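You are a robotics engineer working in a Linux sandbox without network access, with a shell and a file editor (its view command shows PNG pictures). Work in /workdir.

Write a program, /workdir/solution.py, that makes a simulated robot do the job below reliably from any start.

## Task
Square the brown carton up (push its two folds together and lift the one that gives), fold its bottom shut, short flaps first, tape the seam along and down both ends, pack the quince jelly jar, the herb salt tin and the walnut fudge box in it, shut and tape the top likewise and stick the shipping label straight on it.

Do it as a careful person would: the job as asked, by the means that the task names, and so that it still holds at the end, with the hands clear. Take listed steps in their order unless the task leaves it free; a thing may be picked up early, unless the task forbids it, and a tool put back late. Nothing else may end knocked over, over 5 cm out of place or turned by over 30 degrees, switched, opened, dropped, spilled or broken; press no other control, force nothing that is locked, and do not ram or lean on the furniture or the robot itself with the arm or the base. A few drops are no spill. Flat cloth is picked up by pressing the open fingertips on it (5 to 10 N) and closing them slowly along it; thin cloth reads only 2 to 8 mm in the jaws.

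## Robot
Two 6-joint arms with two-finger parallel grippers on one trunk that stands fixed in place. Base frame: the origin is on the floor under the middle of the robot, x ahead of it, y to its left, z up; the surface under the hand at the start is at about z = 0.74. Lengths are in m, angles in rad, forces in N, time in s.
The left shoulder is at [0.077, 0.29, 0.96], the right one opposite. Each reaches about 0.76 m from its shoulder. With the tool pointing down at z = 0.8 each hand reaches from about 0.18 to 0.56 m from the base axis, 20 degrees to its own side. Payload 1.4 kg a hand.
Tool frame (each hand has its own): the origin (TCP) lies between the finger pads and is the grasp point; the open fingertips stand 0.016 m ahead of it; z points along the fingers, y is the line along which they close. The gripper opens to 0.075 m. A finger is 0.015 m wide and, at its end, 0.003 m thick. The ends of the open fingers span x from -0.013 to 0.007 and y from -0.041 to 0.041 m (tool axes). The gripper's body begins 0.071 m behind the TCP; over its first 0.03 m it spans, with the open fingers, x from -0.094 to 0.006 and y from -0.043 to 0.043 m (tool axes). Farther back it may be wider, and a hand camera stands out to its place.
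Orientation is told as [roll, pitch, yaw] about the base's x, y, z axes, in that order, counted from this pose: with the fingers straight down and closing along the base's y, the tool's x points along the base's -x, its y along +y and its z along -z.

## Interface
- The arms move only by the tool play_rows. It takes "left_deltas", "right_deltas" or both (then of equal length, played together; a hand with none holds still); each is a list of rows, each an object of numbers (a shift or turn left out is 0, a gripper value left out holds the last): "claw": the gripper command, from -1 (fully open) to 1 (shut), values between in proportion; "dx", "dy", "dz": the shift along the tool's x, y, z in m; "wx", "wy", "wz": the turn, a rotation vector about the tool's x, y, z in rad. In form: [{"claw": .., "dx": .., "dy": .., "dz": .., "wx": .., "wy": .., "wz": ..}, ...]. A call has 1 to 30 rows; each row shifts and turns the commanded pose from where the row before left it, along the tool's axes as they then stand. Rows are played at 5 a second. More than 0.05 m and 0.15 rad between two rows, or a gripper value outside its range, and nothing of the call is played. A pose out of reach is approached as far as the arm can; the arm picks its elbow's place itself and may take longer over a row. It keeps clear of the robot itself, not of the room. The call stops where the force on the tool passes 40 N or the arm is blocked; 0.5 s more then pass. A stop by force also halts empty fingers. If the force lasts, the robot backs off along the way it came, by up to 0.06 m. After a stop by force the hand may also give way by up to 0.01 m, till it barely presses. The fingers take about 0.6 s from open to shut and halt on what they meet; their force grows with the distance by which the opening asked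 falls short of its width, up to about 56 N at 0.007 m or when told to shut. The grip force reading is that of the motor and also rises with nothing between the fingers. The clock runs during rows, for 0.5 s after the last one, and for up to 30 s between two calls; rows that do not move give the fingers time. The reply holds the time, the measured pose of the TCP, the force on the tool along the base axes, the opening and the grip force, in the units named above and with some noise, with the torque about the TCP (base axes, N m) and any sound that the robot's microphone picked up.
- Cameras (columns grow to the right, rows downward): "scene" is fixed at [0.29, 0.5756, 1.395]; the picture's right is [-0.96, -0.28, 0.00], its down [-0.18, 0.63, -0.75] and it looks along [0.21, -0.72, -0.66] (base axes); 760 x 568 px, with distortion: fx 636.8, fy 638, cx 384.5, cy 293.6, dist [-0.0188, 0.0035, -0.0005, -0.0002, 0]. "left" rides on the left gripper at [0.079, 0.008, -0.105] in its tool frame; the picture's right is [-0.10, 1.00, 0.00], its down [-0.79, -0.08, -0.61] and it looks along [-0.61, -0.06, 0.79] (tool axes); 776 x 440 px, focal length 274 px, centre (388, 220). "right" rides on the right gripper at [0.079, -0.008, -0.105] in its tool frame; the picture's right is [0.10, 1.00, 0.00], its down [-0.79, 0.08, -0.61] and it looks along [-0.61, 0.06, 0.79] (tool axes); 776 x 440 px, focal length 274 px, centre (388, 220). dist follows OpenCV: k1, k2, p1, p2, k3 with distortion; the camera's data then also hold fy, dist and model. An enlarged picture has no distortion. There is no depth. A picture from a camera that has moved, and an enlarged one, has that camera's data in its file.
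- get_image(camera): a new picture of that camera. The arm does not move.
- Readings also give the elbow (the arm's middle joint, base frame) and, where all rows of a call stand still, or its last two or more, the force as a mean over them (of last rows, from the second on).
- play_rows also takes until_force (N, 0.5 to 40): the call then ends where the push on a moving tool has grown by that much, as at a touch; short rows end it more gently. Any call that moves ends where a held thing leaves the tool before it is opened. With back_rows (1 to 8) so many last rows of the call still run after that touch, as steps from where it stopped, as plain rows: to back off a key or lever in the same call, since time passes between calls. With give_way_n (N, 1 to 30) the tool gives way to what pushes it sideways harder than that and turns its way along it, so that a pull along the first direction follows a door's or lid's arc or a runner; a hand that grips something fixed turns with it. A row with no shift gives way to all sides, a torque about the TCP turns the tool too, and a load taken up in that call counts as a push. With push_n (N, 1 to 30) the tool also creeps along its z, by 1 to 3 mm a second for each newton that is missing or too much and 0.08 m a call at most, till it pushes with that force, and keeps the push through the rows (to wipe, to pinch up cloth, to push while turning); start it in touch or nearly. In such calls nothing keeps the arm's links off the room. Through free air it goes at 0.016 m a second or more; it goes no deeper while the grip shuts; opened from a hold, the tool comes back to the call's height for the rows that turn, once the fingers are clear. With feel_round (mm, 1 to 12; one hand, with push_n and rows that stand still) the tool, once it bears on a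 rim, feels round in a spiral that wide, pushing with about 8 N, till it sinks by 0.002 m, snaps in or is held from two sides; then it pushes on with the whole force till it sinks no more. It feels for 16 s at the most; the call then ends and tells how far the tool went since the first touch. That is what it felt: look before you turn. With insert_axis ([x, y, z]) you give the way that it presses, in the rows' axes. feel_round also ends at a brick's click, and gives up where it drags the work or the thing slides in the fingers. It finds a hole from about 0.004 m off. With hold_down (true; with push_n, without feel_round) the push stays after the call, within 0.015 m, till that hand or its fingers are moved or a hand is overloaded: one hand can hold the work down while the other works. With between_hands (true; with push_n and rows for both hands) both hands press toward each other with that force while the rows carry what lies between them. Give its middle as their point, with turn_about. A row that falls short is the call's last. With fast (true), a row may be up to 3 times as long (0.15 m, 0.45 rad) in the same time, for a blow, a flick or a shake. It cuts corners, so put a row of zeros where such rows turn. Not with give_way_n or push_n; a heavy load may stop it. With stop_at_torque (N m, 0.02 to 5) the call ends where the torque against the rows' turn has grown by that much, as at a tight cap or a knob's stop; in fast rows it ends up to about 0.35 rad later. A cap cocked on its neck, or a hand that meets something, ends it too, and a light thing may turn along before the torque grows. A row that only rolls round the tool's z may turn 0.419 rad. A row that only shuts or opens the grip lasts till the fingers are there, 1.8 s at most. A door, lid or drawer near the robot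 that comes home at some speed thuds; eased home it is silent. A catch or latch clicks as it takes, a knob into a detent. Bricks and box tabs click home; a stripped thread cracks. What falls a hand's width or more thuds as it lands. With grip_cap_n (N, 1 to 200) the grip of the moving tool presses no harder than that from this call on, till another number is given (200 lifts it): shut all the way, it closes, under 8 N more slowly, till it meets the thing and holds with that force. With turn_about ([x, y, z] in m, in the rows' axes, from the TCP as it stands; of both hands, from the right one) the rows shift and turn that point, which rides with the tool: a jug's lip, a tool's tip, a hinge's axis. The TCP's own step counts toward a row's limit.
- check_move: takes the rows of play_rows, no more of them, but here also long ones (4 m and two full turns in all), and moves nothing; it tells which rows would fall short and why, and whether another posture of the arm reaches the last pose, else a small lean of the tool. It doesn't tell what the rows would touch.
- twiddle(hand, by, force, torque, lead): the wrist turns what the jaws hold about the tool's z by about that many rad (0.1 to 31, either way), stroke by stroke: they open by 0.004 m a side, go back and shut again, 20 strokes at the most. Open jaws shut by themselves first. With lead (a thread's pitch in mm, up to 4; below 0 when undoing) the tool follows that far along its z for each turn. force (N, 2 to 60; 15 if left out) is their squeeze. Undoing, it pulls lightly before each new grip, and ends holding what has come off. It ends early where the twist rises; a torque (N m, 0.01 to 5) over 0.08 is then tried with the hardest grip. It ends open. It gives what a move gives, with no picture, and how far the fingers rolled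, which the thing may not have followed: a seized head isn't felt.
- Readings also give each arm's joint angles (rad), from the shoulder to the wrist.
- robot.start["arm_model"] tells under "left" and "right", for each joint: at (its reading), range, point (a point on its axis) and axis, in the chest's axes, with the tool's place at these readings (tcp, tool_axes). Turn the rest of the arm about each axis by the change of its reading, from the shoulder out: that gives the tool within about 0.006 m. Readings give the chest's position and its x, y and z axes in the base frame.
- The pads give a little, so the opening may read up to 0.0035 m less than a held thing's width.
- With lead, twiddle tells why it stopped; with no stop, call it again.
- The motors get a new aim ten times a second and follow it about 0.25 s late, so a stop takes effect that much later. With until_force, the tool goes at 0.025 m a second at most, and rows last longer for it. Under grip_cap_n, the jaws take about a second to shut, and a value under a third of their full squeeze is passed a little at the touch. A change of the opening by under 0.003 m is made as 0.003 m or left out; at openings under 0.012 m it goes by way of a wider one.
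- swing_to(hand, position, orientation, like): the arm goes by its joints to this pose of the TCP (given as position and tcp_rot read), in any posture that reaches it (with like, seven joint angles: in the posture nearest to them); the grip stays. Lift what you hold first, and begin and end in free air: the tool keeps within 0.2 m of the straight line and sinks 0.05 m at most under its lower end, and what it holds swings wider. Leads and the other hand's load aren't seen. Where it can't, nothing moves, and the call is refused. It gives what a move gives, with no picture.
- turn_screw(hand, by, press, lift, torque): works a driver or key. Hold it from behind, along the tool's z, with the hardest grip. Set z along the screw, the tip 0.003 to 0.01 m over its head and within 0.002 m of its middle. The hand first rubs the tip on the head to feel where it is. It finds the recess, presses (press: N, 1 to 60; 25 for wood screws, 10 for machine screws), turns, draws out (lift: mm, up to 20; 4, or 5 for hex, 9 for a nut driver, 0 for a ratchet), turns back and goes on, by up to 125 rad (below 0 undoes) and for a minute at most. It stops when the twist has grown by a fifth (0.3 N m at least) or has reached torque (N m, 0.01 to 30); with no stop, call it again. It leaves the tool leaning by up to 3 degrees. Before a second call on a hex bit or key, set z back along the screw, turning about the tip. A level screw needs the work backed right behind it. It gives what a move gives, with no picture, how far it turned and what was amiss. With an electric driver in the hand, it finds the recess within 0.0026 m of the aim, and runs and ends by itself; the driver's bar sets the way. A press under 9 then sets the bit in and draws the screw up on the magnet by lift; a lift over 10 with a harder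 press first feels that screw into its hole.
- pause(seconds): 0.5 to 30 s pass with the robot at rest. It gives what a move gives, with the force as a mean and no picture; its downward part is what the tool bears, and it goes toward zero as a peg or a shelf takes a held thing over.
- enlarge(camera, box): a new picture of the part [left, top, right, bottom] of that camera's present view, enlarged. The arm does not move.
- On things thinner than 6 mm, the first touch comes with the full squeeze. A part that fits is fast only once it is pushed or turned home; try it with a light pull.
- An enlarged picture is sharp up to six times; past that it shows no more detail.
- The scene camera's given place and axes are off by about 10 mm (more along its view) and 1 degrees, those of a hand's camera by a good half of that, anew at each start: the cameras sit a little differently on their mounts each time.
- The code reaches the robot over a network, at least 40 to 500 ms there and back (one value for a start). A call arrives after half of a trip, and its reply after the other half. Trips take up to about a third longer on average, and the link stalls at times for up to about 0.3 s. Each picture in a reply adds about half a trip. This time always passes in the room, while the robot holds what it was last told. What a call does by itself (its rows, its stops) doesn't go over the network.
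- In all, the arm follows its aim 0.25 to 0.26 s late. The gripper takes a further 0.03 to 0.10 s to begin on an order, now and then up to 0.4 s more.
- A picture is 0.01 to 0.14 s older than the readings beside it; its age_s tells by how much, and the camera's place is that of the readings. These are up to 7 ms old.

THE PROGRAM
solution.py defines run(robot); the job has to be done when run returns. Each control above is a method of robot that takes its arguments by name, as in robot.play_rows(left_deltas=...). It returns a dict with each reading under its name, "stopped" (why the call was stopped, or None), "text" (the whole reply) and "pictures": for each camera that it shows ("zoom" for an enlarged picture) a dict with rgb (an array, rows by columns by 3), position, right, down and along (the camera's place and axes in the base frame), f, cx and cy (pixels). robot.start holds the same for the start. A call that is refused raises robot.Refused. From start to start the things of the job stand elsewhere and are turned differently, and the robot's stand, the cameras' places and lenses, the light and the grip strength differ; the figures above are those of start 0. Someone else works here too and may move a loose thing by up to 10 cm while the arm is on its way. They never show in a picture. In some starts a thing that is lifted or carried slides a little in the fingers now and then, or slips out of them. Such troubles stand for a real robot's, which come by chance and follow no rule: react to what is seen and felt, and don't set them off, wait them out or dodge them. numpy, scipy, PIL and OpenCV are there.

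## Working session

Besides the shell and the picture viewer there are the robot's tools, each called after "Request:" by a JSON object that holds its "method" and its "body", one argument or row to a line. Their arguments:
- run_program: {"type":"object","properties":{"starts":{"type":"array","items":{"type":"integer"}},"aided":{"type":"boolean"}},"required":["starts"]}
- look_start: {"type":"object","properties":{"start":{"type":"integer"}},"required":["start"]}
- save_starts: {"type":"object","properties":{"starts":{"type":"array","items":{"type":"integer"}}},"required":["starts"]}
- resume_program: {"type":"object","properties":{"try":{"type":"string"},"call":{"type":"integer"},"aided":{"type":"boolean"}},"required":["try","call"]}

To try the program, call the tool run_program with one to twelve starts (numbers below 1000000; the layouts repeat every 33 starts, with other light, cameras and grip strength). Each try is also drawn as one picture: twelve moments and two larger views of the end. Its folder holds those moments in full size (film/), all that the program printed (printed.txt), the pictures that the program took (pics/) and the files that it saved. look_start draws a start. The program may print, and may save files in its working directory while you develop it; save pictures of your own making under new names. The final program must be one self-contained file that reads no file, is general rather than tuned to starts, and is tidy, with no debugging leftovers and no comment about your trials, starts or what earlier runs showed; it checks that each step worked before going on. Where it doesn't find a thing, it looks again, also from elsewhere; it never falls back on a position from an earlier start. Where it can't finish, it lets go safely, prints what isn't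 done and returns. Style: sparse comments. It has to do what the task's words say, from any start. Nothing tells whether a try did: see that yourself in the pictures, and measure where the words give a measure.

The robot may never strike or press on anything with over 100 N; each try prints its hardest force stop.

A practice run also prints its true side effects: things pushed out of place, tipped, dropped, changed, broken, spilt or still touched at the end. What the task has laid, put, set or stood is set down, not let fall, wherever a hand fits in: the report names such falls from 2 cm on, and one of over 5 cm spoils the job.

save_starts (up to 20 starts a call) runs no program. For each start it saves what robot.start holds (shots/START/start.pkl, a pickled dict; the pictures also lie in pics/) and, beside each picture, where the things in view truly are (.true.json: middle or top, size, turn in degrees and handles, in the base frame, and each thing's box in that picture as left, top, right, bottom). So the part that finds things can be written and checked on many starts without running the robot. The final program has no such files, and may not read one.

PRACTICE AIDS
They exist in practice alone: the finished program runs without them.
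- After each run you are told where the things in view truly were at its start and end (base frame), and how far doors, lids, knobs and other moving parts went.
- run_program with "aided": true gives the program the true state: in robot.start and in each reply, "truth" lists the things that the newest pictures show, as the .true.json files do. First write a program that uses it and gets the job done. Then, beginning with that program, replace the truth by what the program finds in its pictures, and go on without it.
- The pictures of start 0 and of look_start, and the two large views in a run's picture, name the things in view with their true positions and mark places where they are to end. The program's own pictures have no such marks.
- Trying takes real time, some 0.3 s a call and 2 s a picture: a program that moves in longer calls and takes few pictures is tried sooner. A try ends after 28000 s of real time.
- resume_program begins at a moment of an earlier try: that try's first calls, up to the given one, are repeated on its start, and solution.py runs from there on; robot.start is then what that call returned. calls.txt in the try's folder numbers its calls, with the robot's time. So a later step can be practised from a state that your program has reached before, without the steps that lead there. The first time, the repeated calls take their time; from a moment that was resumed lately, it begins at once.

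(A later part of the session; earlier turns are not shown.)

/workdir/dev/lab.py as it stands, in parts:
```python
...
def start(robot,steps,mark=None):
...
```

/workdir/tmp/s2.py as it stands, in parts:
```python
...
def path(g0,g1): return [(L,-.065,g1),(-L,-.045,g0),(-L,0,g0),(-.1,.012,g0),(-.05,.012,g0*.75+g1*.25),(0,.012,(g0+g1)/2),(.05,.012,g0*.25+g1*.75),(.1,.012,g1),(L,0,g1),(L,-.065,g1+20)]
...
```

View /workdir/runs/122_start298/pics/000_scene.png

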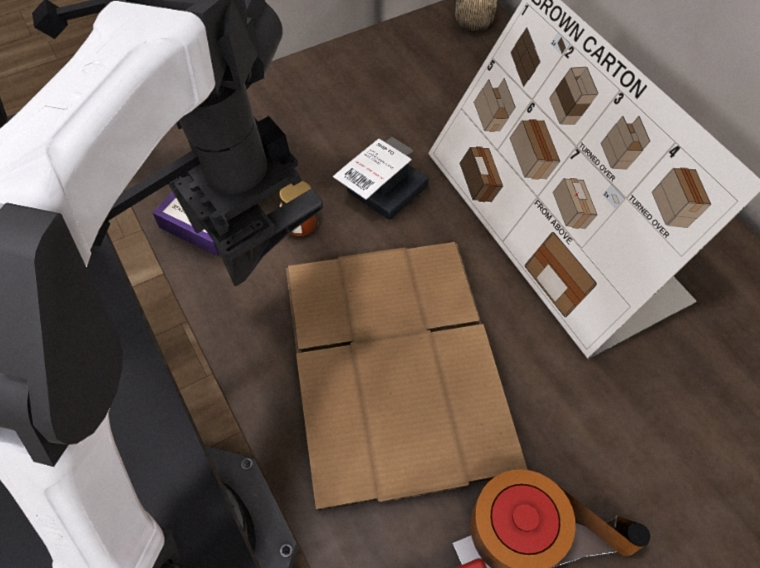

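```bash
cd /workdir && cat src/m_job.py && cat dev/lab.py
```

```text
# ---------------------------------------------------------------- the job

VISITS = (('right', [.3, .8, -.8]), ('left', [.3, -.8, -.7]), ('right', [.6, .2, -1]))


class Job(Rig):
    """The arms, and what is known of the things on the table."""

    def __init__(self, robot):
        super().__init__(robot)
        self.places, self.carton, self.outcomes, self.views = {}, None, (), []
        self.table = self.width = self.home = self.label = None
        self.movable = {'carton', 'gun', *GOODS}

    def survey(self):
        views, angles, scenes = look_around(self)
        flat = calibrate(self, views, angles)
        self.believe(Carton(planar(*flat), FLAT))
        parts = flat_carton(flat)
        for name, middle in (('gun', (.42, -.48)), *((name, (.47, .1)) for name in (*GOODS, 'label'))):
            x = find(views[::2], name, middle, 0.28)[0]
            x = fit(views, appearance(name), x, (.01, .01, .1), (.005, .003))[0]
            self.note(name, planar(*x))
            parts += appearance(name)(x)
        self.scene_fix = align_scene(scenes, parts, self.carton.middle())
        self.table, self.width, self.things['others'] = map_table(views, self.things, self.carton.middle()[:2])

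    def on_table(self, P):
        """How far the points lie inside the table's edges."""
        x, y, _ = np.moveaxis(apply(inv(self.table), P), -1, 0)
        return np.minimum(x, np.minimum(y, self.width - y))

    def room(self, P, without=()):
        """How far the points lie from all things."""
        return np.min([distance(solid, P) for name, solid in self.solids(None, without).items() if name != 'table'], 0)

    def believe(self, carton):
        self.carton, self.things['carton'] = carton, carton.solids()

    def note(self, name, T):
        if name == 'label':
            T = T @ pose(rz(np.pi * (T[0, 0] < 0)))
            self.things['sheet'] = {'': box(T, [-.06, -.042, .055], [.06, .042, .088])}
        self.places[name], self.things[name] = T, solids_of(name, T)

    def glance(self, around):
        """Views of the points from the scene camera, and from each hand that happens to have them in sight."""
        views = [self.view('scene', around)]
        for hand, arm in self.arms.items():
            Y = apply(inv(arm.now() @ arm.mount @ arm.lens), around)
            if (np.abs(Y[:, :2]) < Y[:, 2:] * [1.3, .75]).all(1).mean() > 0.3:
                views.append(self.view(hand))
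        return views

    def visit(self, hand, target, direction, distance):
        """A view of the target from a free hand, which then goes back; none if it cannot get there."""
        back = self[hand].aim
        if self[hand].push.any() or len(self[hand].load):
            return []
        try:
            self.travel(**{hand: view_pose(self, hand, target, direction, distance)})
        except Failed:
            return []
        view = self.view(hand)
        self.travel(**{hand: back})
        return [view]

    def see(self, name, hand, closely=False):
        """Finds a loose thing again, first where it was, then all round, from other sides and tipped over."""
        def search(look, radius):
            found, share = find(views, look, x[:2], radius)
            taken = any(distance(self.things[other][''], [*found[:2], TABLE + .02]) < 0.01
                        for other in GOODS if other != name and other in self.things and other in self.places)
            return found, share * (not taken), look

        look = 'lying ' + name if lies(self.places[name]) else name
        T = self.places[name] @ inv(LYING.get(look, np.eye(4)))
        x, middle = np.r_[T[:2, 3], heading(T[:3, 0])], T[:3, 3] + EZ * 0.04
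        views = self.visit(hand, middle, [.4, 0, -1], 0.22) if closely else [self.view(hand)]
        found, share = locate(views, look, x)
        for radius, side in ((.12, None), (.15, 0), (.25, .5), (.25, -.5)):
            if share > 0.5:
                break
            views += [self.view('scene', middle + shell([-radius] * 3, [radius] * 3, 1))] if side is None else \
                self.visit(hand, middle, [.4, side, -1], 0.36)
            looks = [look] if side is None else [look for look in (name, 'lying ' + name) if look in SYMMETRY]
            found, share, look = max((search(look, radius) for look in looks), key=lambda result: result[1])
        need(share > 0.35, f'the {name} is not to be seen')
        yaw = x[2] + (wrap(found[2] - x[2], SYMMETRY[look]) if SYMMETRY[look] else 0)
        self.note(name, planar(*found[:2], yaw) @ LYING.get(look, np.eye(4)))
        return self.places[name]

    def seek(self, name, hand, spots):
        """Looks for a dropped thing round the spots, then in the open carton. Unseen, it stays at the last spot."""
        for T in spots:
            self.note(name, T)
            with suppress(Failed):
                self.see(name, hand, closely=True)
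                return
        if name in GOODS and self.carton.upright():
            middle, packed = self.carton.middle(), GOODS.keys() - self.places.keys()
            if any(foreign_area(view, self.carton, packed) > 3e-4 for view in self.visit('right', middle, -EZ, 0.29)):
                self.note(name, planar(*middle[:2], 0))

    def see_carton(self, *guesses):
        """Finds the carton in one of the guessed states; looks from other sides as long as it is in doubt."""
        P, middle = guesses[0].points(), guesses[0].middle()
        self.views = views = self.glance(middle + (P - middle) * 1.7)
        visits = iter(VISITS)
        while True:
            fits = [fit_carton(views, c, 0) for c in guesses]
            if len(fits) > 1 or fits[0][1] < 0.58:
                fits += [fit_carton(views, c, 0.13) for c in guesses]
            carton, share, error = max(fits, key=lambda found: found[1])
            self.debug_fit(views, guesses, 0, carton, share, error)
            if share > 0.42:
                self.believe(carton)
            if share > 0.53 and error < 0.0035:
                break
            target = carton.middle() if share > 0.42 else middle
            more = next(filter(None, (self.visit(hand, target, direction, 0.36) for hand, direction in visits)), None)
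            if not more:
                break
            views += more
        need(share > 0.42, 'the carton is not to be seen as it should stand')
        return carton

    def expect(self, *outcomes):
        """Notes how the carton may come out of what the hands are about to do."""
        self.outcomes = outcomes

    def review(self):
        """Looks how the carton has come out."""
        self.believe(self.outcomes[0])
        self.see_carton(*self.outcomes)

    def confirm(self, within=0.008):
        """Makes sure that the carton is still where the hands were sent."""
        before = self.carton.frame
        need((np.array(gap(self.see_carton(self.carton).frame, before)) < [within, 0.08]).all(), 'the carton has moved')
        return self.carton


def let_be(rig):
    """Sets down what is held, lets go of the carton and draws the hands back."""
    rig.things['carton'] = {(k, name): solid for k, c in enumerate([rig.carton, *rig.outcomes])
                            for name, solid in c.solids().items()}
    dropped = []
    for arm in filter(Arm.lost_load, rig.arms.values()):
        name, H = arm.held
        spots = [planar(*G[:2, 3], heading(G[:3, 0])) for G in [arm.last_held, arm.now()] @ inv(H)]
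        dropped.append((name, arm.hand, [*spots, rig.places[name]]))
        rig.note(name, spots[0])
        arm.carry()
    for hand in sorted(HANDS, key=lambda hand: rig[hand].held is not None):
        arm = rig[hand]
        with suppress(Failed):
            rig.press(**{hand: 0 * EZ})
            if not arm.held:
                let_go(rig, hand, min(OPEN, arm.width + 0.025 * (arm.jaws < 0.001 < arm.width)))
            rig.move(**{hand: raised(arm.aim, .05) if arm.held else raised(arm.aim, .01) @ shift(-EZ * .05)}, step=.02)
        with suppress(Failed):
            if arm.held:
                put_down(rig, hand, rig.places[arm.held[0]])
            rig.travel(**{hand: REST[hand]})
    for name, hand, spots in dropped:
        rig.seek(name, hand, spots)
    if any(arm.lost_load() for arm in rig.arms.values()):
        let_be(rig)


def persist(rig, action, done=None, tries=5):
    """Repeats an action till its aim is seen to be reached, or it runs through; a hitch means a fresh start."""
    reason = 'it does not come out as it should'
    for _ in range(tries):
        if done and done(rig.carton):
            return
        try:
            rig.expect()
            action(rig)
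            if not done:
                return
        except Failed as hitch:
            reason = str(hitch)
            rig.debug('HITCH ' + reason)
            print(f'Starting afresh, since {reason}.')
            let_be(rig)
            rig.see_carton(rig.carton, *rig.outcomes)
    need(done and done(rig.carton), reason)


def lay_flat_open(rig):
    C, flat = rig.carton.frame, flat_goal(rig)
    sliding = sum(gap(flat, C)) > 0.001
    if end_on(C) or (sliding and plan_slide(rig, C, flat)[1] <= 0.1):
        make_room(rig, flat, False, [Carton(between(C, flat, part), FLAT) for part in (.33, .67)])
        twist_flat(rig, flat)
        return
    make_room(rig, flat, sliding)
    if sliding:
        slide_flat(rig, flat)
    open_up(rig)


def square(rig):
    def on_end(c):
        return abs(c.frame[2, 1]) > 0.7

    def next_step(rig):
        c = rig.carton
        if on_end(c) and at_spot(c, SPOT[False], 0.045, 30):
            square_up(rig)
        elif on_end(c):
            shift_carton(rig, SPOT[False])
        elif c.angle > rad(33):
            stand_up(rig)
            rig.mark('stood')
        else:
            lay_flat_open(rig)
            rig.mark('half')

    persist(rig, next_step, lambda c: on_end(c) and rad(85) < c.angle < rad(99), 16)


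def straighten(rig, spot, *leeway):
    """Brings the carton to a spot, or as near to it as it will go."""
    with suppress(Failed):
        persist(rig, lambda rig: shift_carton(rig, spot), lambda c: at_spot(c, spot, *leeway), 3)


def in_place(action):
    """The action, done after the carton has been brought back to its spot, if it has strayed and is still open."""
    def prepared(rig):
        place = SPOT[rig.carton.upright()], 0.022, 7
        if bend_of(rig.carton, FRONT) < 70 and not at_spot(rig.carton, *place):
            straighten(rig, *place)
            rig.travel(**REST)
        action(rig)
    return prepared


def shut(rig):
    def fold(rig):
        straighten(rig, *([SPOT[True]] if upright else [SQUARED, 0.022, 9]))
        if not fold_short_flaps(rig) and upright:
            splay(rig, FRONT)
            splay(rig, BACK)

    upright = rig.carton.upright()
    persist(rig, fold, lambda c: min(bend_of(c, flap) for flap in SHORTS) > 60)
    rig.mark('short%d' % upright)
    straighten(rig, SPOT[upright])
    persist(rig, in_place(bend_front_flap))
    persist(rig, in_place(bend_back_flap))


def seal(rig):
    try:
        persist(rig, in_place(tape))
    except Failed:
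        if not (min(bend_of(rig.carton, flap) for flap in (FRONT, BACK)) > 85 and taped(rig)):
            raise


def pack(rig):
    straighten(rig, SPOT[True])
    for name in STOWAGE:
        persist(rig, lambda rig: stow(rig, name), lambda c: name not in rig.places)


def label(rig):
    persist(rig, stick_label)
    check_label(rig)


def finish(rig):
    persist(rig, return_gun, lambda c: (np.array(gap(rig.places['gun'], rig.home)) < [0.03, 0.3]).all())
    rig.travel(**REST)


STEPS = [('look round', lambda rig: rig.survey()),
         ('lay the tape gun ready', lambda rig: persist(rig, stage_gun)),
         ('square the carton up', square),
         ('fold the bottom shut', shut),
         ('tape the bottom', seal),
         ('turn the carton over', lambda rig: persist(rig, turn_over, lambda c: turned_over(rig))),
         ('pack the goods', pack),
         ('fold the top shut', shut),
         ('tape the top', seal),
         ('stick the label on', label),
         ('put the tape gun back', finish)]


def run(robot):
    rig = Job(robot)
    for k, (_, step) in enumerate(STEPS):
        try:
            step(rig)
        except Exception as trouble:
            left = [name for name, _ in STEPS[k:]]
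            with suppress(Exception):
                let_be(rig)
                finish(rig)
                left.pop()
            print(f'Stopped, since {trouble}. Not done: {", ".join(left) or "nothing"}.')
            return
    print('The carton is packed, taped and labelled.')
"""Development harness: loads src/*.py, adds truth-based looking, marks and prints."""
import os, sys, glob, pickle, time
for _f in sorted(glob.glob('/workdir/src/[a-z]_*.py')): exec(compile(open(_f).read(), _f, 'exec'))
np.set_printoptions(precision=3, suppress=True, linewidth=220)
DRY = bool(os.environ.get('DRY')); deg = np.degrees
def mm(v): return np.round(np.asarray(v)*1000).astype(int)
def true_carton(things):
    """Carton from one picture's truth."""
    t = {x['name'].replace('brown carton ', ''): x for x in things}
    w = [v['now'] if 'back' not in k else 180-v['now'] for k, v in t.items() if k.endswith('wall')]
    if not w: return None
    c = Carton(np.eye(4), rad(w[0])); P = []; Q = []; A = []; B = []
    for k, v in t.items():
        s = k.split()
        if k == 'brown carton': P.append(EZ*CARD/2); Q.append(v['centre'])
        elif s[-1] == 'wall':
            W, L = c.wall(s[0]); P.append(apply(W, [L/2, 0, -CARD/2])); Q.append(v['centre']); A.append(-EY); B.append(v['axis'])
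        elif s[-1] == 'flap':
            F = c.flap(s[0], s[1], 0); P.append(F[:3, 3]); Q.append(v['pivot']); A.append(F[:3, 0]); B.append(v['axis']); c.flaps[s[0], s[1]] = rad(v['now'])
    P, Q = np.array(P), np.array(Q); R = Rotation.align_vectors(np.r_[Q-Q.mean(0), np.array(B)*.07], np.r_[P-P.mean(0), np.array(A)*.07])[0].as_matrix()
    c.frame = pose(R, Q.mean(0)-R@P.mean(0)); return c
def describe(c):
    R = c.frame[:3, :3]
    return (f"mid={mm(c.middle())} x={R[:,0].round(2)} y={R[:,1].round(2)} wall={deg(c.angle):.1f} " +
            ' '.join(f'{k[0][0]}{k[1][0]}={deg(a):.0f}' for k, a in sorted(c.flaps.items(), key=lambda a: a[0][::-1]) if abs(a) > .03))
def why(arm, H, stages, P, grace=0.):
    for F, S, *f in stages:
        q, m = arm.solve(F@H); lean = leaning(arm.hand, q, f[0])-q if f else 0.; d = {k: arm.clearance(q[None], P, {k: v}, grace, .03, lean)[0] for k, v in S.items()}; k = min(d, key=d.get)
        print(f'     p={mm((F@H)[:3,3])} z={(F@H)[:3,2].round(2)} q={q.round(2)} m={m:.2f} {k} {d[k]*1000:.0f}')
def canon(c, packed=None):
    """True carton relabelled so that its upper end is 'bottom' and x points to the left."""
    if abs(c.frame[2,1])<.7: return c
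    M=c.middle(); R=c.frame[:3,:3]; fl=dict(c.flaps); ang=c.angle; sw={'front':'back','back':'front','left':'right','right':'left','top':'bottom','bottom':'top'}
    if R[2,1]>0: R=R@rx(np.pi); ang=np.pi-ang; fl={(sw[n] if n in('front','back') else n,sw[e]):a for (n,e),a in fl.items()}
    if R[1,0]<0: R=R@ry(np.pi); fl={(sw[n],e):a for (n,e),a in fl.items()}
    n=Carton(pose(R),ang,fl); return n.but(shift(M-n.middle())@n.frame)

NAMES={'box':'walnut fudge box','jar':'quince jelly jar','tin':'herb salt tin','gun':'red tape gun','label':'shipping label'}
OPT=dict(cheat=False,debug=True,quiet=False,roller=1)
def _getstate(v): return {k:x for k,x in v.__dict__.items() if k!='colour'}
def _setstate(v,d):
    v.__dict__.update(d); red,green,blue=np.log(cv2.GaussianBlur(v.rgb.astype(np.float32),(0,0),.6)+4).transpose(2,0,1)
    v.colour=np.dstack([red-green,green-blue,(red+green+blue)/3]); v.colour[~v.free]=np.nan
View.__getstate__=_getstate; View.__setstate__=_setstate
def caller(k=2): return sys._getframe(k).f_code.co_name
def cdiff(c,t):
    d=logr(c.frame[:3,:3]@t.frame[:3,:3].T); fl=[f'{k[0][0]}{k[1][0]}{deg(c.flaps.get(k,0)-a):+.0f}' for k,a in t.flaps.items() if abs(c.flaps.get(k,0)-a)>.1]
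    e=(c.middle()-t.middle())*1000; bad=np.linalg.norm(e)>6 or np.linalg.norm(d)>.06 or abs(c.angle-t.angle)>.08
    return f"err={e.round(1)} rot={deg(d).round(1)} wall{deg(c.angle-t.angle):+.1f} {' '.join(fl)}",bad
class Lab(Job):
    def __init__(s, robot):
        s.n=0; s.t=0; s.truth={}; s.tc=None; s.M=np.eye(4); s.fits=[]; s.take(robot.start); Job.__init__(s,robot)
    def take(s,r):
        if r.get('truth') and not DRY:
            for t in r['truth']: s.truth[t['name']]=t
            s.tc=true_carton(r['truth']) or s.tc
    def true(s): return canon(s.tc.but(s.M@s.tc.frame))
    def true_place(s,name):
        t=s.truth[NAMES[name]]; return s.M@planar(*t['centre'][:2],rad(t['yaw']+90*(name=='label')))
    def call(s,name,**k):
        r=Job.call(s,name,**k); s.n+=1; s.take(r)
        if name=='play_rows' and not DRY:
            with open('joints.pkl','ab') as f:
                for h,a in s.arms.items():
                    if h+'_deltas' in k: q=ik(h,a.read)[0]; pickle.dump(dict(n=s.n,hand=h,cmd=ik(h,a.command)[0],read=q,aim=a.angles(a.aim),at=a.joints(),give=a.give(q,a.push),lag=a.lag,push=a.push,weight=a.weight,rows=len(k[h+'_deltas']),F=r[h+'_force'],who=caller(4)+'.'+caller(3)),f)
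        if OPT.get('w') and name=='play_rows' and 'right_deltas' in k: print('    w',s.n,caller(4),caller(3),len(k['right_deltas']),r['right_width'],r['right_grip_force'],mm(s['right'].now()[:3,3]))
        if any('out of reach' in k for k in r): print('  SHORT',s.n,caller(4),caller(5),[k for k in r if 'out of reach' in k][0][:150])
        if 'left_position' in r:
            s.r=r; s.t=r['time']; extra=[l for l in r['text'].split('\n') if l.strip() and not l.startswith(('time','left_','right_','chest','left joints','right joints','stops so far'))]
            if extra: print('  TEXT',s.n,' / '.join(extra)[:200])
        return r
    def play(s,paths,jaws=None,pushes=None,**o):
        if DRY:
            out={}
            for h,p in paths.items():
                a=s[h]; q=a.angles(np.array(p[::2]+p[-1:])); P=np.vstack([hand_points(np.ravel((jaws or {}).get(h,a.jaws))[-1]),a.load])
                push=np.reshape((pushes or {}).get(h,a.push),(-1,3))[-1]; lean=np.zeros(q.shape); lean[-1]=a.give(q[-1],push)
                for k,v in s.solids(None if len(paths)==2 else h,['carton']).items():
                    if k not in('table','load') and (d:=a.clearance(q,P[:len(P)-len(a.load)*k.startswith('told')],{k:v},lean=lean).min())<.003 and not (k.split()[0] in NAMES and k.split()[0]==getattr(s,'cur',0)): out[h[0]+':'+k]=int(d*1000)
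            if len(paths)==2:
                d=min(s['right'].clearance(s['right'].angles(paths['right'][min(i,len(paths['right'])-1)])[None],s['right'].points(),s['left'].solids(paths['left'][min(i,len(paths['left'])-1)],s['left'].jaws))[0] for i in range(0,max(map(len,paths.values())),2))
                if d<.005: out['arms']=int(d*1000)
            f=sys._getframe(1)
            while f.f_code.co_name in('move','press','grip','settle','together','play'): f=f.f_back
            if out: print('  CLOSE',f.f_code.co_name,f.f_lineno,out)
        Job.play(s,paths,jaws,pushes,**o)
        if DRY:
            for h,w in (jaws or {}).items():
                if np.ravel(w)[-1]==0:
                    f=sys._getframe(1); W=.002
                    while f:
                        if f.f_code.co_name=='take': W=GRIPS[f.f_locals['name']][0]
                        f=f.f_back
                    s[h].width=s.robot.w[h]=W
    def survey(s):
        if not DRY:
            Job.survey(s); print('  found',*[f"{k} {mm((s.places[k]-s.true_place(k))[:2,3])}" for k in NAMES if NAMES[k] in s.truth],'table',mm(s.table[:2,3]),deg(heading(s.table[:3,0])).round(),s.width,len(s.things['others'])); return
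        L=pickle.load(open('/workdir/dev/layouts.pkl','rb'))[s.robot.n]; s.believe(Carton(L['carton'],FLAT)); s.table,s.width,s.things['others']=L['table']
        for k in NAMES: s.note(k,L[k])
        R=np.random.default_rng(s.robot.n+100*int(os.environ.get('SEED',0)))
        for h in HANDS:
            if os.environ.get('SEED'):
                o=rad(np.clip(R.normal(size=6)*[.3,.3,.4,4,1.8,3.3],-7.5,7.5)); s[h].adjust(o,shift(fk(h,PLAIN)[:3,3]-fk(h,PLAIN+o)[:3,3]+R.normal(size=3)*.003))
            s.robot.T[h]=s[h].read=ASIDE[h]; s[h].aim=s[h].tool(s[h].joints()); s[h].sync()
        if os.environ.get('SEED'): print('off',*[deg(s[h].offsets[3:5]).round().astype(int) for h in HANDS])
    def debug_cal(s,x,a,b):
        t=s.truth['brown carton']; s.M=planar(*x[-3:])@inv(planar(*t['centre'][:2],rad(t['yaw'])))
        print(f'  cal {np.median(abs(a)):.2f} {np.median(abs(b)):.2f}',*[f'{deg(y[:6]).round(1)} {mm(y[12:17])}' for y in np.split(x[:-3],2)],'flat',mm(x[-3:-1]),deg(x[-1]).round(),'off',mm(x[-3:-1]-t['centre'][:2]),(deg(x[-1])-t['yaw']).round(1))
    def see(s,name,hand,**k):
        s.cur=name
        if DRY:
            if k: s.visit(hand,s.places[name][:3,3]+EZ*.04,[.4,0,-1],.22)
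            return s.places[name]
        s.truth.pop(NAMES[name],None); before=s.places[name]; s.seen=[]
        try: G=Job.see(s,name,hand,**k)
        finally: pickle.dump((s.seen,name,before,s.true_place(name) if NAMES[name] in s.truth else None),open(f'see_{s.n:03}.pkl','wb'))
        if NAMES[name] in s.truth:
            T=s.true_place(name); print(f'[{s.n} {s.t:.0f}s] {caller()} {name} at',mm(G[:2,3]),'moved',mm((G-before)[:2,3]),'err',((G-T)[:2,3]*1000).round(1),deg(wrap(heading(G[:3,0])-heading(T[:3,0]),SYMMETRY[name] or 1e-9)).round(1),'tilt',s.truth[NAMES[name]].get('tilt'),len(s.seen))
        return G
    def view(s,*a,**k):
        if DRY: return None
        v=Job.view(s,*a,**k); s.seen=getattr(s,'seen',[])[-7:]+[v]; return v
    def debug_fit(s,views,guesses,radius,c,share,error):
        s.fits.append(f"{''.join(v.camera[0] for v in views)}:{share:.2f}/{error*1000:.1f}"); s.last=(views,guesses,radius)
    def see_carton(s,*guesses,**k):
        if DRY: s.believe(guesses[0]); return s.carton
        who=caller(3) if caller() in('review','confirm') else caller(); who+='?'*(caller()=='confirm')
        s.fits=[]
        try: c=Job.see_carton(s,*guesses,**k)
        except Failed:
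            if not OPT['cheat']: raise
            c=guesses[0]
        finally: pickle.dump((*s.last,s.true()),open(f'fit_{s.n:03}.pkl','wb'))
        t=s.true(); text,bad=cdiff(c,t); print(f'[{s.n} {s.t:.0f}s]',who,describe(t),'|',text,*s.fits,'BAD'*int(bad))
        if bad and OPT['cheat']:
            g=min(guesses,key=lambda g:gap(g.frame,t.frame)[1]+abs(g.angle-t.angle)); s.believe(g.but(t.frame,t.angle if g.angle!=FLAT else None,{k:a for k,a in t.flaps.items() if g.flaps.get(k)!=np.pi/2}))
        return s.carton
    def debug(s,tag):
        if tag.startswith('HITCH'): print(f'[{s.n} {s.t:.0f}s]',tag); assert not DRY,tag
        if DRY or not OPT['debug']: return
        s.call('get_image',camera='scene'); c=s.true(); F=c.lid() if abs(c.frame[2,1])>.7 else c.frame
        print(f'[{s.n} {s.t:.0f}s] ({tag})',describe(c),*[f"{h[0]}:{mm(apply(inv(F)@s[h].now(),s[h].point))} e={mm(F[:3,:3].T@(apply(s[h].now(),s[h].point)-apply(s[h].aim,s[h].point)))}" for h in HANDS])
    def debug_roller(s,lid,H,place,along,up):
        if DRY or not OPT['roller']: return
        R=s['right']; G=R.now()@inv(H); r=s.r; t=''
        if OPT['roller']==2 or OPT['roller']==3 and tuple(place[:2]) in((-120.5,-24),(0,12),(120.5,-33)):
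            s.truth.pop(NAMES['gun'],None); s.call('get_image',camera='scene'); g=s.truth.get(NAMES['gun'])
            if g:
                L=s.true().lid(); c,h=apply(s.M,g['centre']),apply(s.M,g['handles'][0]); Q=Rotation.align_vectors([h-c,G[:3,2]],[[-.094,-.017,0],EZ],[np.inf,1])[0].as_matrix()
                t=f"true {mm(apply(inv(L),c+Q@(ROLLER-[0,0,.029])))} slip {deg(logr(G[:3,:3].T@Q)).round(0)} tilt {g['tilt']} lid {mm((inv(lid)@L)[:3,3])}"
        print(f"   {s.n} {np.array([*place,along,up])} at {mm(apply(inv(lid)@G,ROLLER))} w {R.width*1000:.1f} F {(lid[:3,:3].T@r['right_force']).round(0)}",t)
    def debug_hold(s,view,T,H,x,share,width):
        print(f'  hold {s.n}',mm((inv(BACKHAND)@H)[:3,3]),(x*[1000,1000,57.3,1000]).round(1),f'{share:.2f} w {width*1000:.1f} {s["right"].width*1000:.1f}'); pickle.dump((view,T,H),open(f'hold_{s.n:03}.pkl','wb'))
    def debug_inside(s,views,look,found,share):
        print('  inside',look,mm(found[:2]),f'{share:.2f}','eye',mm(apply(inv(s.carton.lid()),views[0].eye))); pickle.dump((views,s.carton),open(f'inside_{s.n:03}.pkl','wb'))
    def debug_tape(s,views,F,lengths):
        print('  tape',''.join(v.camera[0] for v in views),tape_cover(views,F,lengths)); pickle.dump((views,F,lengths,s.true()),open(f'tape_{s.n:03}_{len(lengths)}_{lengths[0]*1000:.0f}.pkl','wb'))
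    def debug_label(s,views,L,x,share,errors):
        t=s.truth.get(NAMES['label']); print('  label',''.join(v.camera[0] for v in views),(x*[1000,1000,57,1000,57,57]).round(1),f'{share:.2f}',(errors[:3]*[1000,1000,57]).round(1),'true',mm(apply(s.M,t['centre'])-L[:3,3]),deg(wrap(rad(t['yaw']+90)+heading(s.M[:3,0])-heading(L[:3,0]),np.pi)).round(1),t['tilt'])
        pickle.dump((views,L),open(f'label_{s.n:03}.pkl','wb'))
    def mark(s,name):
        if not DRY: pickle.dump({k:v for k,v in s.__dict__.items() if k not in('robot','seen','last','r')},open(f'mark_{name}.pkl','wb')); print('MARK',name,'call',s.n)
def describe(c):
    R=c.frame[:3,:3]
    return (f"{mm(c.middle())} yaw={deg(heading(R[:,0])):.0f} up={R[2,1]:.2f} wall={deg(c.angle):.1f} "+' '.join(f'{k[0][0]}{k[1][0]}={deg(a):.0f}' for k,a in sorted(c.flaps.items(),key=lambda a:a[0][::-1]) if abs(a)>.05 and not(k[1]=='top' and abs(a-1.57)<.1)))
_best_of=Limb.best_of
def best_of(arm,options,*a,**k):
    i,m=_best_of(arm,options,*a,**k); f=sys._getframe(1)
    if (f.f_code.co_name=='select' or (f.f_code.co_name=='choose' and f.f_locals['spread'] is None)) and m<(.45 if OPT["quiet"] else OPT.get("low",.5)):
        T=a[0][0][0]@(options[i] if np.ndim(options)==3 else options[0,i]); print(f"  low {arm.hand[0]} {f.f_locals['what']}: m={m:.2f} z={T[:3,2].round(2)}")
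        if m<OPT.get('why',.2) and np.ndim(options)==3 and not OPT['quiet']: why(arm,options[i],a[0],a[1],a[4] if len(a)>4 else 0.)
    return i,m
Limb.best_of=best_of
if DRY: short_of_flap=lambda *a:.004
def start(robot,steps,mark=None):
    if not DRY: sys.stdout=open('log.txt','w',buffering=1)
    if mark:
        g=Lab.__new__(Lab); g.__dict__.update(pickle.load(open(f'/workdir/runs/{mark}.pkl','rb'))); g.robot=robot
        if DRY: robot.T={h:g[h].command for h in HANDS}; robot.w={h:g[h].width for h in HANDS}
    else: g=Lab(robot)
    for k in steps:
        try:
            g.expect()
            if callable(k): k(g)
            else: STEPS[k][1](g); g.mark(f's{k}')
        except Failed as e:
            print('FAILED',k,e)
            if DRY and not OPT['quiet']: raise
            break
    return g
if DRY:
    taped=lambda rig: [rig.travel(**{h:view_pose(rig,h,apply(rig.carton.lid(),[w*.1085,0,-.025]),-w*rig.carton.lid()[:3,0]-.7*EZ,.26)}) or rig.travel(**{h:b}) for h,w,b in (('right',-1,rig['right'].aim),('left',1,rig['left'].aim))]
    see_label=lambda rig,L,loose:(np.eye(4),1)
    def see_hold(rig,H,x=None):
        y=np.array([0,0,0 if x is None else rad(float(os.environ.get('TILT',0))),0]); note_hold(rig['right'],'gun',slid(H,y)); rig['right'].point=apply(inv(slid(H,y)),ROLLER); rig.sounds=type('L',(list,),{'clear':lambda s:None})(['rip']); return y
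    Arm.realign=lambda s:None
    _now=Arm.now; Arm.now=lambda s: s.aim if hasattr(s,'aim') else _now(s)
def torques(g,F):
    for h in HANDS:
        a=g[h]; qc=ik(h,a.command)[0]; qr=ik(h,a.read)[0]; R=F[:3,:3].T
        print(f'     {h[0]} cmd-read',mm(qc-qr),'ff',mm(a.give(qr,a.push)),'lag',a.lag.round(1),'miss',mm(a.angles(a.aim)-a.joints()),'F',(R@g.r[h+'_force']).round(0))
```

```bash
cd /workdir && cat src/c_rig.py src/d_things.py
```

```text
# ---------------------------------------------------------------- moving

FRICTION = np.array([.006, .005, .007, .01, .012, .012])
BEARING = np.array([1, 2.7, 2.2, 1, 1, 1])
PLAY = np.array([.003, .0025, .0015, .0015, .002, .002])
FLEX, HAND_WEIGHT, HAND_CENTRE = 0.1, 12.0, np.array([-.035, 0, -.1])


def timed(poses, step, turn):
    """Poses along a path, one a row, with a gentle start and end."""
    ends = np.r_[0, np.cumsum([max(d / step, a / turn, 1e-6) for d, a in map(gap, poses, poses[1:])])]
    for n in range(1, 999):
        k = np.arange(n)
        speed = np.minimum(1, np.minimum((k + 1) / 2, (n - k) ** 1.5 / 8))
        if speed.sum() >= ends[-1] or (n >= 3 and ends[-1] < 0.3):
            break
    places = np.interp(np.cumsum(speed) / speed.sum() * ends[-1], ends, np.arange(len(ends)))
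    pieces = np.minimum(places.astype(int), len(poses) - 2)
    return [between(poses[i], poses[i + 1], t - i) for i, t in zip(pieces, places)]


class Arm(Limb):
    """One arm: turns wanted true poses and pushes into rows, allowing for offsets, friction and give."""

    def __init__(self, hand, reading):
        super().__init__(hand)
        self.point, self.mount, self.lag = TIP, np.eye(4), np.zeros(6)
        self.note(reading)
        self.carry()
        self.jaws, self.last_held = self.width, self.read
        self.lens = inv(self.read) @ camera_pose(reading['pictures'][hand])
        self.sync()

    def note(self, reading):
        roll, pitch, yaw = reading[self.hand + '_tcp_rot']
        self.read = pose(rz(yaw) @ ry(pitch) @ rx(roll) @ DOWN, reading[self.hand + '_position'])
        self.width = reading[self.hand + '_width']

    def sync(self):
        self.trim, self.push = np.zeros(6), np.zeros(3)
        self.command, self.aim, self.doubt = self.read, self.now(), 1.0

    def state(self):
        return self.command, self.aim, self.lag, self.trim, self.push

    def restore(self, state):
        self.command, self.aim, self.lag, self.trim, self.push = state

    def realign(self):
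        """After a free move, corrects the running sum of the rows by where the arm has come to rest."""
        if not self.weight:
            q = ik(self.hand, self.read)[0]
            self.command, self.doubt = between(self.command, fk(self.hand, q + self.drag(q)), self.doubt), 0.3

    def carry(self, points=(), weight=0.0, centre=TIP, held=None):
        """Notes a load: its shape and weight, and in held its name and the tool's pose on it."""
        self.load, self.weight, self.centre, self.held = np.reshape(points, (-1, 3)), weight, centre, held
        self.held_width = self.width

    def lost_load(self):
        return self.held is not None and self.width < self.held_width - 0.012

    def points(self):
        return np.vstack([hand_points(self.jaws), self.load])

    def give(self, q, push):
        """How far the motors yield to the push and the load."""
        return leaning(self.hand, q, push, self.point) + leaning(self.hand, q, EZ * self.weight, self.centre) - 2 * q

    def own(self, q):
        return leaning(self.hand, q, EZ * HAND_WEIGHT, HAND_CENTRE) - q

    def slack(self, q, push):
        """How far the motors stand from the links."""
        return FLEX * (self.give(q, push) + self.own(q)) + self.lag * PLAY - self.offsets

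    def drag(self, q):
        """How far friction and weight keep the motors from their command."""
        own = self.own(q)
        return self.lag * (FRICTION + 0.11 * np.abs(own * BEARING + self.give(q, self.push))) + 0.06 * own

    def joints(self):
        q = ik(self.hand, self.read)[0]
        return q - self.slack(q, self.push)

    def now(self):
        return self.tool(self.joints())

    def asked(self, T, push):
        """The angles to ask for, so that the tool stands at T and pushes so."""
        q = self.angles(T)
        return q + self.give(q, push) + self.slack(q, push)

    def row(self, T):
        q = self.angles(T)
        step = q - self.angles(self.aim)
        self.aim = T
        self.lag = np.clip(self.lag + step / 0.002, -1, 1)
        self.trim = self.trim * np.exp(-np.abs(step) / 0.05)
        D = inv(self.command) @ fk(self.hand, self.asked(T, self.push) + self.drag(q) + self.trim)
        v = np.r_[D[:3, 3], logr(D[:3, :3])]
        v /= max(1, np.linalg.norm(v[:3]) / 0.0499, np.linalg.norm(v[3:]) / 0.1499)
        self.command = nudge(self.command, v)
        return dict(zip(('dx', 'dy', 'dz', 'wx', 'wy', 'wz'), map(float, v)))


class Rig:
    """Both arms, and the solids that they have to keep clear of."""

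    def __init__(self, robot):
        self.robot = robot
        self.arms = {hand: Arm(hand, robot.start) for hand in HANDS}
        self.things, self.sounds = {}, []
        self.scene, self.scene_fix = robot.start['pictures']['scene'], np.eye(4)

    def __getitem__(self, hand):
        return self.arms[hand]

    def call(self, name, **arguments):
        reply = getattr(self.robot, name)(**arguments)
        if 'left_position' in reply:
            for arm in self.arms.values():
                arm.note(reply)
        self.sounds += re.findall(r'\b(?:rip|snap)\b', reply['text'])
        return reply

    def solids(self, hand=None, without=(), **more):
        """All known solids; with a hand, those of the other arm too."""
        solids = dict(FIXTURES)
        for thing, parts in {**self.things, **more}.items():
            if thing not in without:
                solids.update({f'{thing} {name}': part for name, part in parts.items()})
        if hand:
            other = self[other_of(hand)]
            solids.update(arm_solids(other.hand, other.angles(other.aim), other.jaws, other.footing))
            solids.update(told(arm_solids(other.hand, ik(other.hand, other.command)[0], other.jaws)))
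            if len(other.load):
                solids['load'] = box(other.aim, other.load.min(0), other.load.max(0))
        return solids

    def view(self, camera, around=None, margin=0.002):
        """A new picture. That of the scene is enlarged to the part that holds the given points."""
        if camera == 'scene':
            size = np.array(self.scene['rgb'].shape[1::-1])
            middle, half = size / 2, size / 2
            if around is not None:
                Y = apply(inv(self.scene_fix @ camera_pose(self.scene)), around)
                pixels = Y[:, :2] / Y[:, 2:] * self.scene['f'] + [self.scene['cx'], self.scene['cy']]
                half = half * np.clip((np.ptp(pixels, axis=0) / size).max(), 0.25, 1)
                middle = np.clip((pixels.min(0) + pixels.max(0)) / 2, half, size - half)
            corners = [int(v) for v in np.r_[middle - half, middle + half]]
            data = self.call('enlarge', camera=camera, box=corners)['pictures']['zoom']
            T = self.scene_fix @ camera_pose(data)
        else:
            data, arm = self.call('get_image', camera=camera)['pictures'][camera], self[camera]
            arm.read = camera_pose(data) @ inv(arm.lens)
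            T = arm.now() @ arm.mount @ arm.lens
        return View(camera, data, T, self.blockers(T[:3, 3], margin))

    def blockers(self, eye, margin=0.002):
        """The solids of the robot that may stand in a camera's way."""
        solids = []
        for hand, arm in self.arms.items():
            body = arm_solids(hand, arm.joints(), arm.width, arm.footing, np.linspace(.016, -.06, 12))
            solids += grown(body, margin).values()
            if len(arm.load):
                solids.append(box(arm.now(), arm.load.min(0), arm.load.max(0)))
        return [solid for solid in solids if distance(solid, eye) > 0.012]

    def play(self, paths, jaws=None, pushes=None, late=False, **options):
        """Follows a pose a row with each hand, while its push goes over to the one given."""
        count = max(map(len, paths.values()))
        pushes = {hand: push if np.ndim(push) == 2 else np.linspace(self[hand].push, push, count + 1)[1:]
                  for hand, push in (pushes or {}).items()}
        for hand, path in paths.items():
            need(self[hand].solve(np.array(path))[1].min() > -0.02, f'the {hand} hand cannot reach')
        jaws = {hand: np.atleast_1d(widths) for hand, widths in (jaws or {}).items()}
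        for hand, widths in jaws.items():
            self[hand].jaws = widths[-1]
        first = 0
        while first < count:
            rows, states = {hand + '_deltas': [] for hand in paths}, [{hand: self[hand].state() for hand in paths}]
            for arm in self.arms.values():
                arm.last_held = arm.aim
            for i in range(first, min(count, first + 30)):
                for hand, path in paths.items():
                    arm = self[hand]
                    if hand in pushes:
                        arm.push = pushes[hand][min(i, len(pushes[hand]) - 1)]
                    row = arm.row(path[min(i, len(path) - 1)])
                    if hand in jaws and (not late or i >= len(path) - 4):
                        row['claw'] = float(np.clip(1 - 2 * jaws[hand][min(i, len(jaws[hand]) - 1)] / OPEN, -1, 1))
                    rows[hand + '_deltas'].append(row)
                states.append({hand: self[hand].state() for hand in paths})
            reply = self.call('play_rows', **rows, **options)
            if reply['stopped']:
                first += self.stopped(reply['stopped'], states, jaws)
                count = max(count, first + 2)
            else:
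                first += self.played(reply['text'], states)
            need(not any(arm.lost_load() for arm in self.arms.values()), 'a thing slipped out of the fingers')

    def played(self, text, states):
        """How many rows were played: one that falls short is the last, and it may only do so by a little."""
        shorts = re.findall(r'(\w+) hand out of reach.*?row (\d+).*?short by ([\d.]+) m and ([\d.]+) rad', text)
        row = min((int(found[1]) for found in shorts), default=len(states) - 1)
        for hand, state in states[row].items():
            self[hand].restore(state)
        for hand, _, *short in shorts:
            arm, before, short = self[hand], states[row - 1][hand][0], np.array(short, float)
            missed = short @ [1, .1] / (np.dot(gap(arm.command, before), [1, .1]) + 1e-9)
            arm.command = between(arm.command, before, min(1, missed))
            if (short > [0.025, 0.14]).any():
                arm.aim = arm.now()
                raise Failed(f'the {hand} hand fell short')
        return row

    def stopped(self, reason, states, jaws):
        """The row to go on from, if all that stopped the call was that something touched by both fingers left them."""
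        found = re.search(r'row (\d+) \((\w+) hand\): the held thing left', reason)
        if found and self[found[2]].held:
            self[found[2]].held_width, self[found[2]].last_held = np.inf, self[found[2]].now()
        elif found and not any(self[hand].push.any() for hand in HANDS if hand not in states[0]):
            arm, row = self[found[2]], int(found[1])
            if not len(arm.load) and (arm.hand in jaws or arm.jaws > 0.001):
                for hand, state in states[row].items():
                    self[hand].restore((self[hand].read, *state[1:]))
                return row
        for arm in self.arms.values():
            arm.sync()
        raise Failed(f'the arm was stopped ({reason})')

    def move(self, step=0.035, turn=0.11, jaws=None, pushes=None, **goals):
        """Straight moves through the given pose or poses of each hand."""
        paths = {hand: timed([self[hand].aim, *np.reshape(goal, (-1, 4, 4))], step, turn)
                 for hand, goal in goals.items()}
        self.play(paths, jaws, pushes)

    def together(self, goals, step=0.015, turn=0.09, jaws=None, pushes=None):
        """Like move, with the fingertips of both hands passing their poses at the same times."""
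        ways = {hand: [T @ shift(TIP) for T in (self[hand].aim, *np.reshape(goal, (-1, 4, 4)))]
                for hand, goal in goals.items()}
        lengths = np.max([[max(d / step, a / turn) for d, a in map(gap, way, way[1:])] for way in ways.values()], 0)
        ends = np.r_[0, np.cumsum(lengths + 1e-6)]
        clock = [T[0, 3] for T in timed([np.eye(4), shift(EX * ends[-1])], 1, 1)]
        places = np.minimum(np.interp(clock, ends, np.arange(len(ends))), len(lengths) - 1e-9)
        self.play({hand: [between(way[int(t)], way[int(t) + 1], t % 1) @ shift(-TIP) for t in places]
                   for hand, way in ways.items()}, jaws, pushes)

    def press(self, rows=4, **pushes):
        self.play({hand: [self[hand].aim] * rows for hand in pushes}, pushes=pushes)

    def grip(self, hand, width, rows=1, **options):
        self.play({hand: [self[hand].aim] * rows}, {hand: width}, **options)

    def path_to(self, hand, goal, jaws, solids):
        arm = self[hand]
        q, margin = arm.solve(goal)
        need(margin > 0, f'the {hand} hand cannot reach')
        points = np.vstack([arm.points(), hand_points(jaws)[:2 * len(FINGER)]])
        corners = route(arm, arm.angles(arm.aim), q, points, solids)
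        need(corners, f'no free way for the {hand} hand')
        steps = [a + (b - a) * t for a, b in zip(corners, corners[1:]) for t in np.arange(12) / 12]
        return timed(list(arm.tool(np.array(steps + [q]))), 0.042, 0.13)

    def travel(self, jaws=None, without=(), **goals):
        """Takes the hands to their goals round all that is known, together where that is safe."""
        jaws = jaws or {}
        if len(goals) == 2:
            paths = {hand: self.path_to(hand, goal, jaws.get(hand, self[hand].jaws), self.solids(None, without))
                     for hand, goal in goals.items()}
            if self.apart(paths):
                self.sweep(paths, jaws)
                return
        for hand, goal in goals.items():
            path = self.path_to(hand, goal, jaws.get(hand, self[hand].jaws), self.solids(hand, without))
            self.sweep({hand: path}, jaws)

    def sweep(self, paths, jaws):
        self.play(paths, {hand: jaws[hand] for hand in paths if hand in jaws}, dict.fromkeys(paths, 0 * EZ), late=True)
        for hand, path in paths.items():
            if len(path) > 4 and gap(self[hand].now(), self[hand].aim)[0] < 0.03:
                self[hand].realign()

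    def apart(self, paths):
        arm = self['right']
        for i in range(max(map(len, paths.values()))):
            left, right = (paths[hand][min(i, len(paths[hand]) - 1)] for hand in HANDS)
            if arm.clearance(arm.angles(right)[None], arm.points(), self['left'].solids(left, OPEN))[0] < 0.025:
                return False
        return True

    def settle(self, *hands, tries=3, within=0.0022):
        """Takes out what friction has left of the way to the aim."""
        need(max(gap(self[h].now(), self[h].aim)[0] for h in hands) < 0.025, 'a hand is held up')
        for _ in range(tries):
            off = [h for h in hands if (np.array(gap(self[h].now(), self[h].aim)) > [within, 0.015]).any()]
            for arm in map(self.arms.get, off):
                miss = arm.angles(arm.aim) - arm.joints()
                onward = np.sign(miss) * arm.lag > 0.9
                large = np.abs(miss) > np.where(onward, 0.003, 0.004)
                arm.trim = np.where(large, np.where(onward, arm.trim + 0.65 * miss, -0.3 * miss), arm.trim)
                arm.lag = np.where(large, np.sign(miss), arm.lag)
            if off:
                self.play({hand: [self[hand].aim] * 2 for hand in off})


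def other_of(hand):
    return 'left' if hand == 'right' else 'right'
# ---------------------------------------------------------------- the things

LONG, SHORT, CARD, FLAP = 0.21, 0.145, 0.0035, 0.0735
CREASE = {'front': 0.053, 'right': 0.049, 'back': 0.053, 'left': 0.049}
ENDS = {'bottom': -1, 'top': 1}
LID = 0.053 + CARD / 2
FRONT, BACK = ('front', 'bottom'), ('back', 'bottom')
SHORTS = (('right', 'bottom'), ('left', 'bottom'))


class Carton:
    """Frame: middle of the front wall's outside; x to the right wall, y to the top, z to the back wall."""

    def __init__(self, frame, angle, flaps=None):
        self.frame, self.angle, self.flaps = frame, angle, dict(flaps or {})

    def but(self, frame=None, angle=None, flaps=None):
        return Carton(self.frame if frame is None else frame, self.angle if angle is None else angle,
                      {**self.flaps, **(flaps or {})})

    def wall(self, name):
        """Frame on the inside of a wall, at the fold where it begins (x along it, z inward), and its length."""
        turn, x, up, length = {'front': (0, -1, 0, LONG), 'right': (self.angle, 1, 0, SHORT),
                               'back': (np.pi, 1, 1, LONG), 'left': (np.pi + self.angle, -1, 1, SHORT)}[name]
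        fold = np.array([x * LONG / 2, 0, CARD]) + up * SHORT * ry(-self.angle)[:, 0]
        return self.frame @ pose(ry(-turn), fold), length

    def flap(self, name, end, angle=None):
        """Frame in the middle of a flap's crease: y toward its free edge, z to its inner side."""
        W, length = self.wall(name)
        angle = self.flaps.get((name, end), 0) if angle is None else angle
        return W @ pose(rz(np.pi * (end == 'bottom')) @ rx(angle), [length / 2, ENDS[end] * CREASE[name], -CARD / 2])

    def panels(self):
        """Name, frame and two opposite corners of each piece of card."""
        for name, half in CREASE.items():
            W, length = self.wall(name)
            yield name, W, [0, -half, -CARD], [length, half, 0]
            for end in ENDS:
                yield (name, end), self.flap(name, end), [CARD - length / 2, 0, -CARD / 2], \
                    [length / 2 - CARD, FLAP, CARD / 2]

    def solids(self, without=()):
        return {str(name): box(T, lo, hi) for name, T, lo, hi in self.panels() if name not in without}

    def points(self):
        return np.vstack([apply(T, shell(lo, [*hi[:2], lo[2]], 0.035)) for _, T, lo, hi in self.panels()])

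    def resting(self):
        return self.but(raised(self.frame, TABLE - self.points()[:, 2].min()))

    def upright(self):
        """Whether it stands on a shut end."""
        return self.flaps.get(('front', 'top')) == np.pi / 2

    def middle(self):
        return apply(self.frame, EZ * CARD + SHORT / 2 * ry(-self.angle)[:, 0])

    def lid(self):
        """Frame on the shut 'bottom': x along the seam to the right wall, y to the back wall, z outward."""
        return pose(self.frame[:3, :3] @ rx(np.pi / 2), self.middle() - self.frame[:3, 1] * LID)

    def folded(self, front, back, short=None):
        """The same carton with its 'bottom' flaps folded by so many degrees."""
        shorts = {} if short is None else dict.fromkeys(SHORTS, rad(short))
        return self.but(flaps={FRONT: rad(front), BACK: rad(back), **shorts})


def standing(x, y, yaw, angle=np.pi / 2, upright=False):
    """The carton on end. Its upper end is called 'bottom'; the lower one is shut once it is turned for packing."""
    c = Carton(pose(rz(yaw) @ rx(-np.pi / 2)), angle, {(name, 'top'): upright * np.pi / 2 for name in CREASE})
    return c.but(shift([x, y, TABLE + (LID if upright else CREASE['front'] + FLAP)] - c.middle()) @ c.frame)


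GOODS = {'box': (.11, .05, .036), 'jar': (.054, .054, .075), 'tin': (.052, .052, .06)}
LYING = {f'lying {name}': pose(ry(np.pi / 2), [-GOODS[name][2] / 2, 0, GOODS[name][0] / 2]) for name in ('jar', 'tin')}
ROLLER = np.array([.1415, -.0505, .029])
LABEL, LABEL_HEIGHT = np.array([0.1, 0.064]), 0.075


def lies(T):
    return T[2, 2] < 0.5


def solids_of(name, T):
    """The solids of a loose thing that stands at T; those of the label are its stand's."""
    if name == 'gun':
        return {'roll': cylinder(T @ shift([.037, .0075, 0]), .0545, 0, .058),
                'roller': cylinder(T @ shift(ROLLER * [1, 1, 0]), .012, 0, .056),
                'blade': box(T, [.09, -.045, 0], [.135, -.022, .056]),
                'handle': box(T, [-.1535, -.028, .014], [-.03, -.006, .044])}
    if name == 'label':
        return {'post': box(T, [-.004, -.024, 0], [.07, .024, .074]),
                'plate': box(T, [-.022, -.021, .068], [.065, .021, .074]),
                'foot': box(T, [-.0225, -.045, 0], [.0825, .045, .017])}
    x, y, z = GOODS[name]
    return {'': box(T, [-x / 2, -y / 2, 0], [x / 2, y / 2, z]) if name == 'box' else cylinder(T, x / 2, 0, z)}


def points_of(name):
    if name == 'gun':
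        return np.vstack([rings([.037, .0075], .0545, (0, .029, .058), 16), rings(ROLLER, .012, (0, .029, .056), 8),
                          shell([-.1535, -.028, .014], [-.03, -.006, .044], .025)])
    x, y, z = GOODS[name]
    return shell([-x / 2, -y / 2, 0], [x / 2, y / 2, z], .02) if name == 'box' else rings([0, 0], x / 2, (0, z / 2, z))
```

```bash
cd /workdir && cat > solution.py <<'EOF'
import sys; sys.path.insert(0,'/workdir/dev')
import lab
from lab import *
_mt = lab.map_table
def mt(views, things, middle):
    pickle.dump((views, things, middle), open('map.pkl', 'wb'))
    return _mt(views, things, middle)
lab.map_table = mt
def run(robot): start(robot,range(1))
EOF
```

```text
(no output)
```

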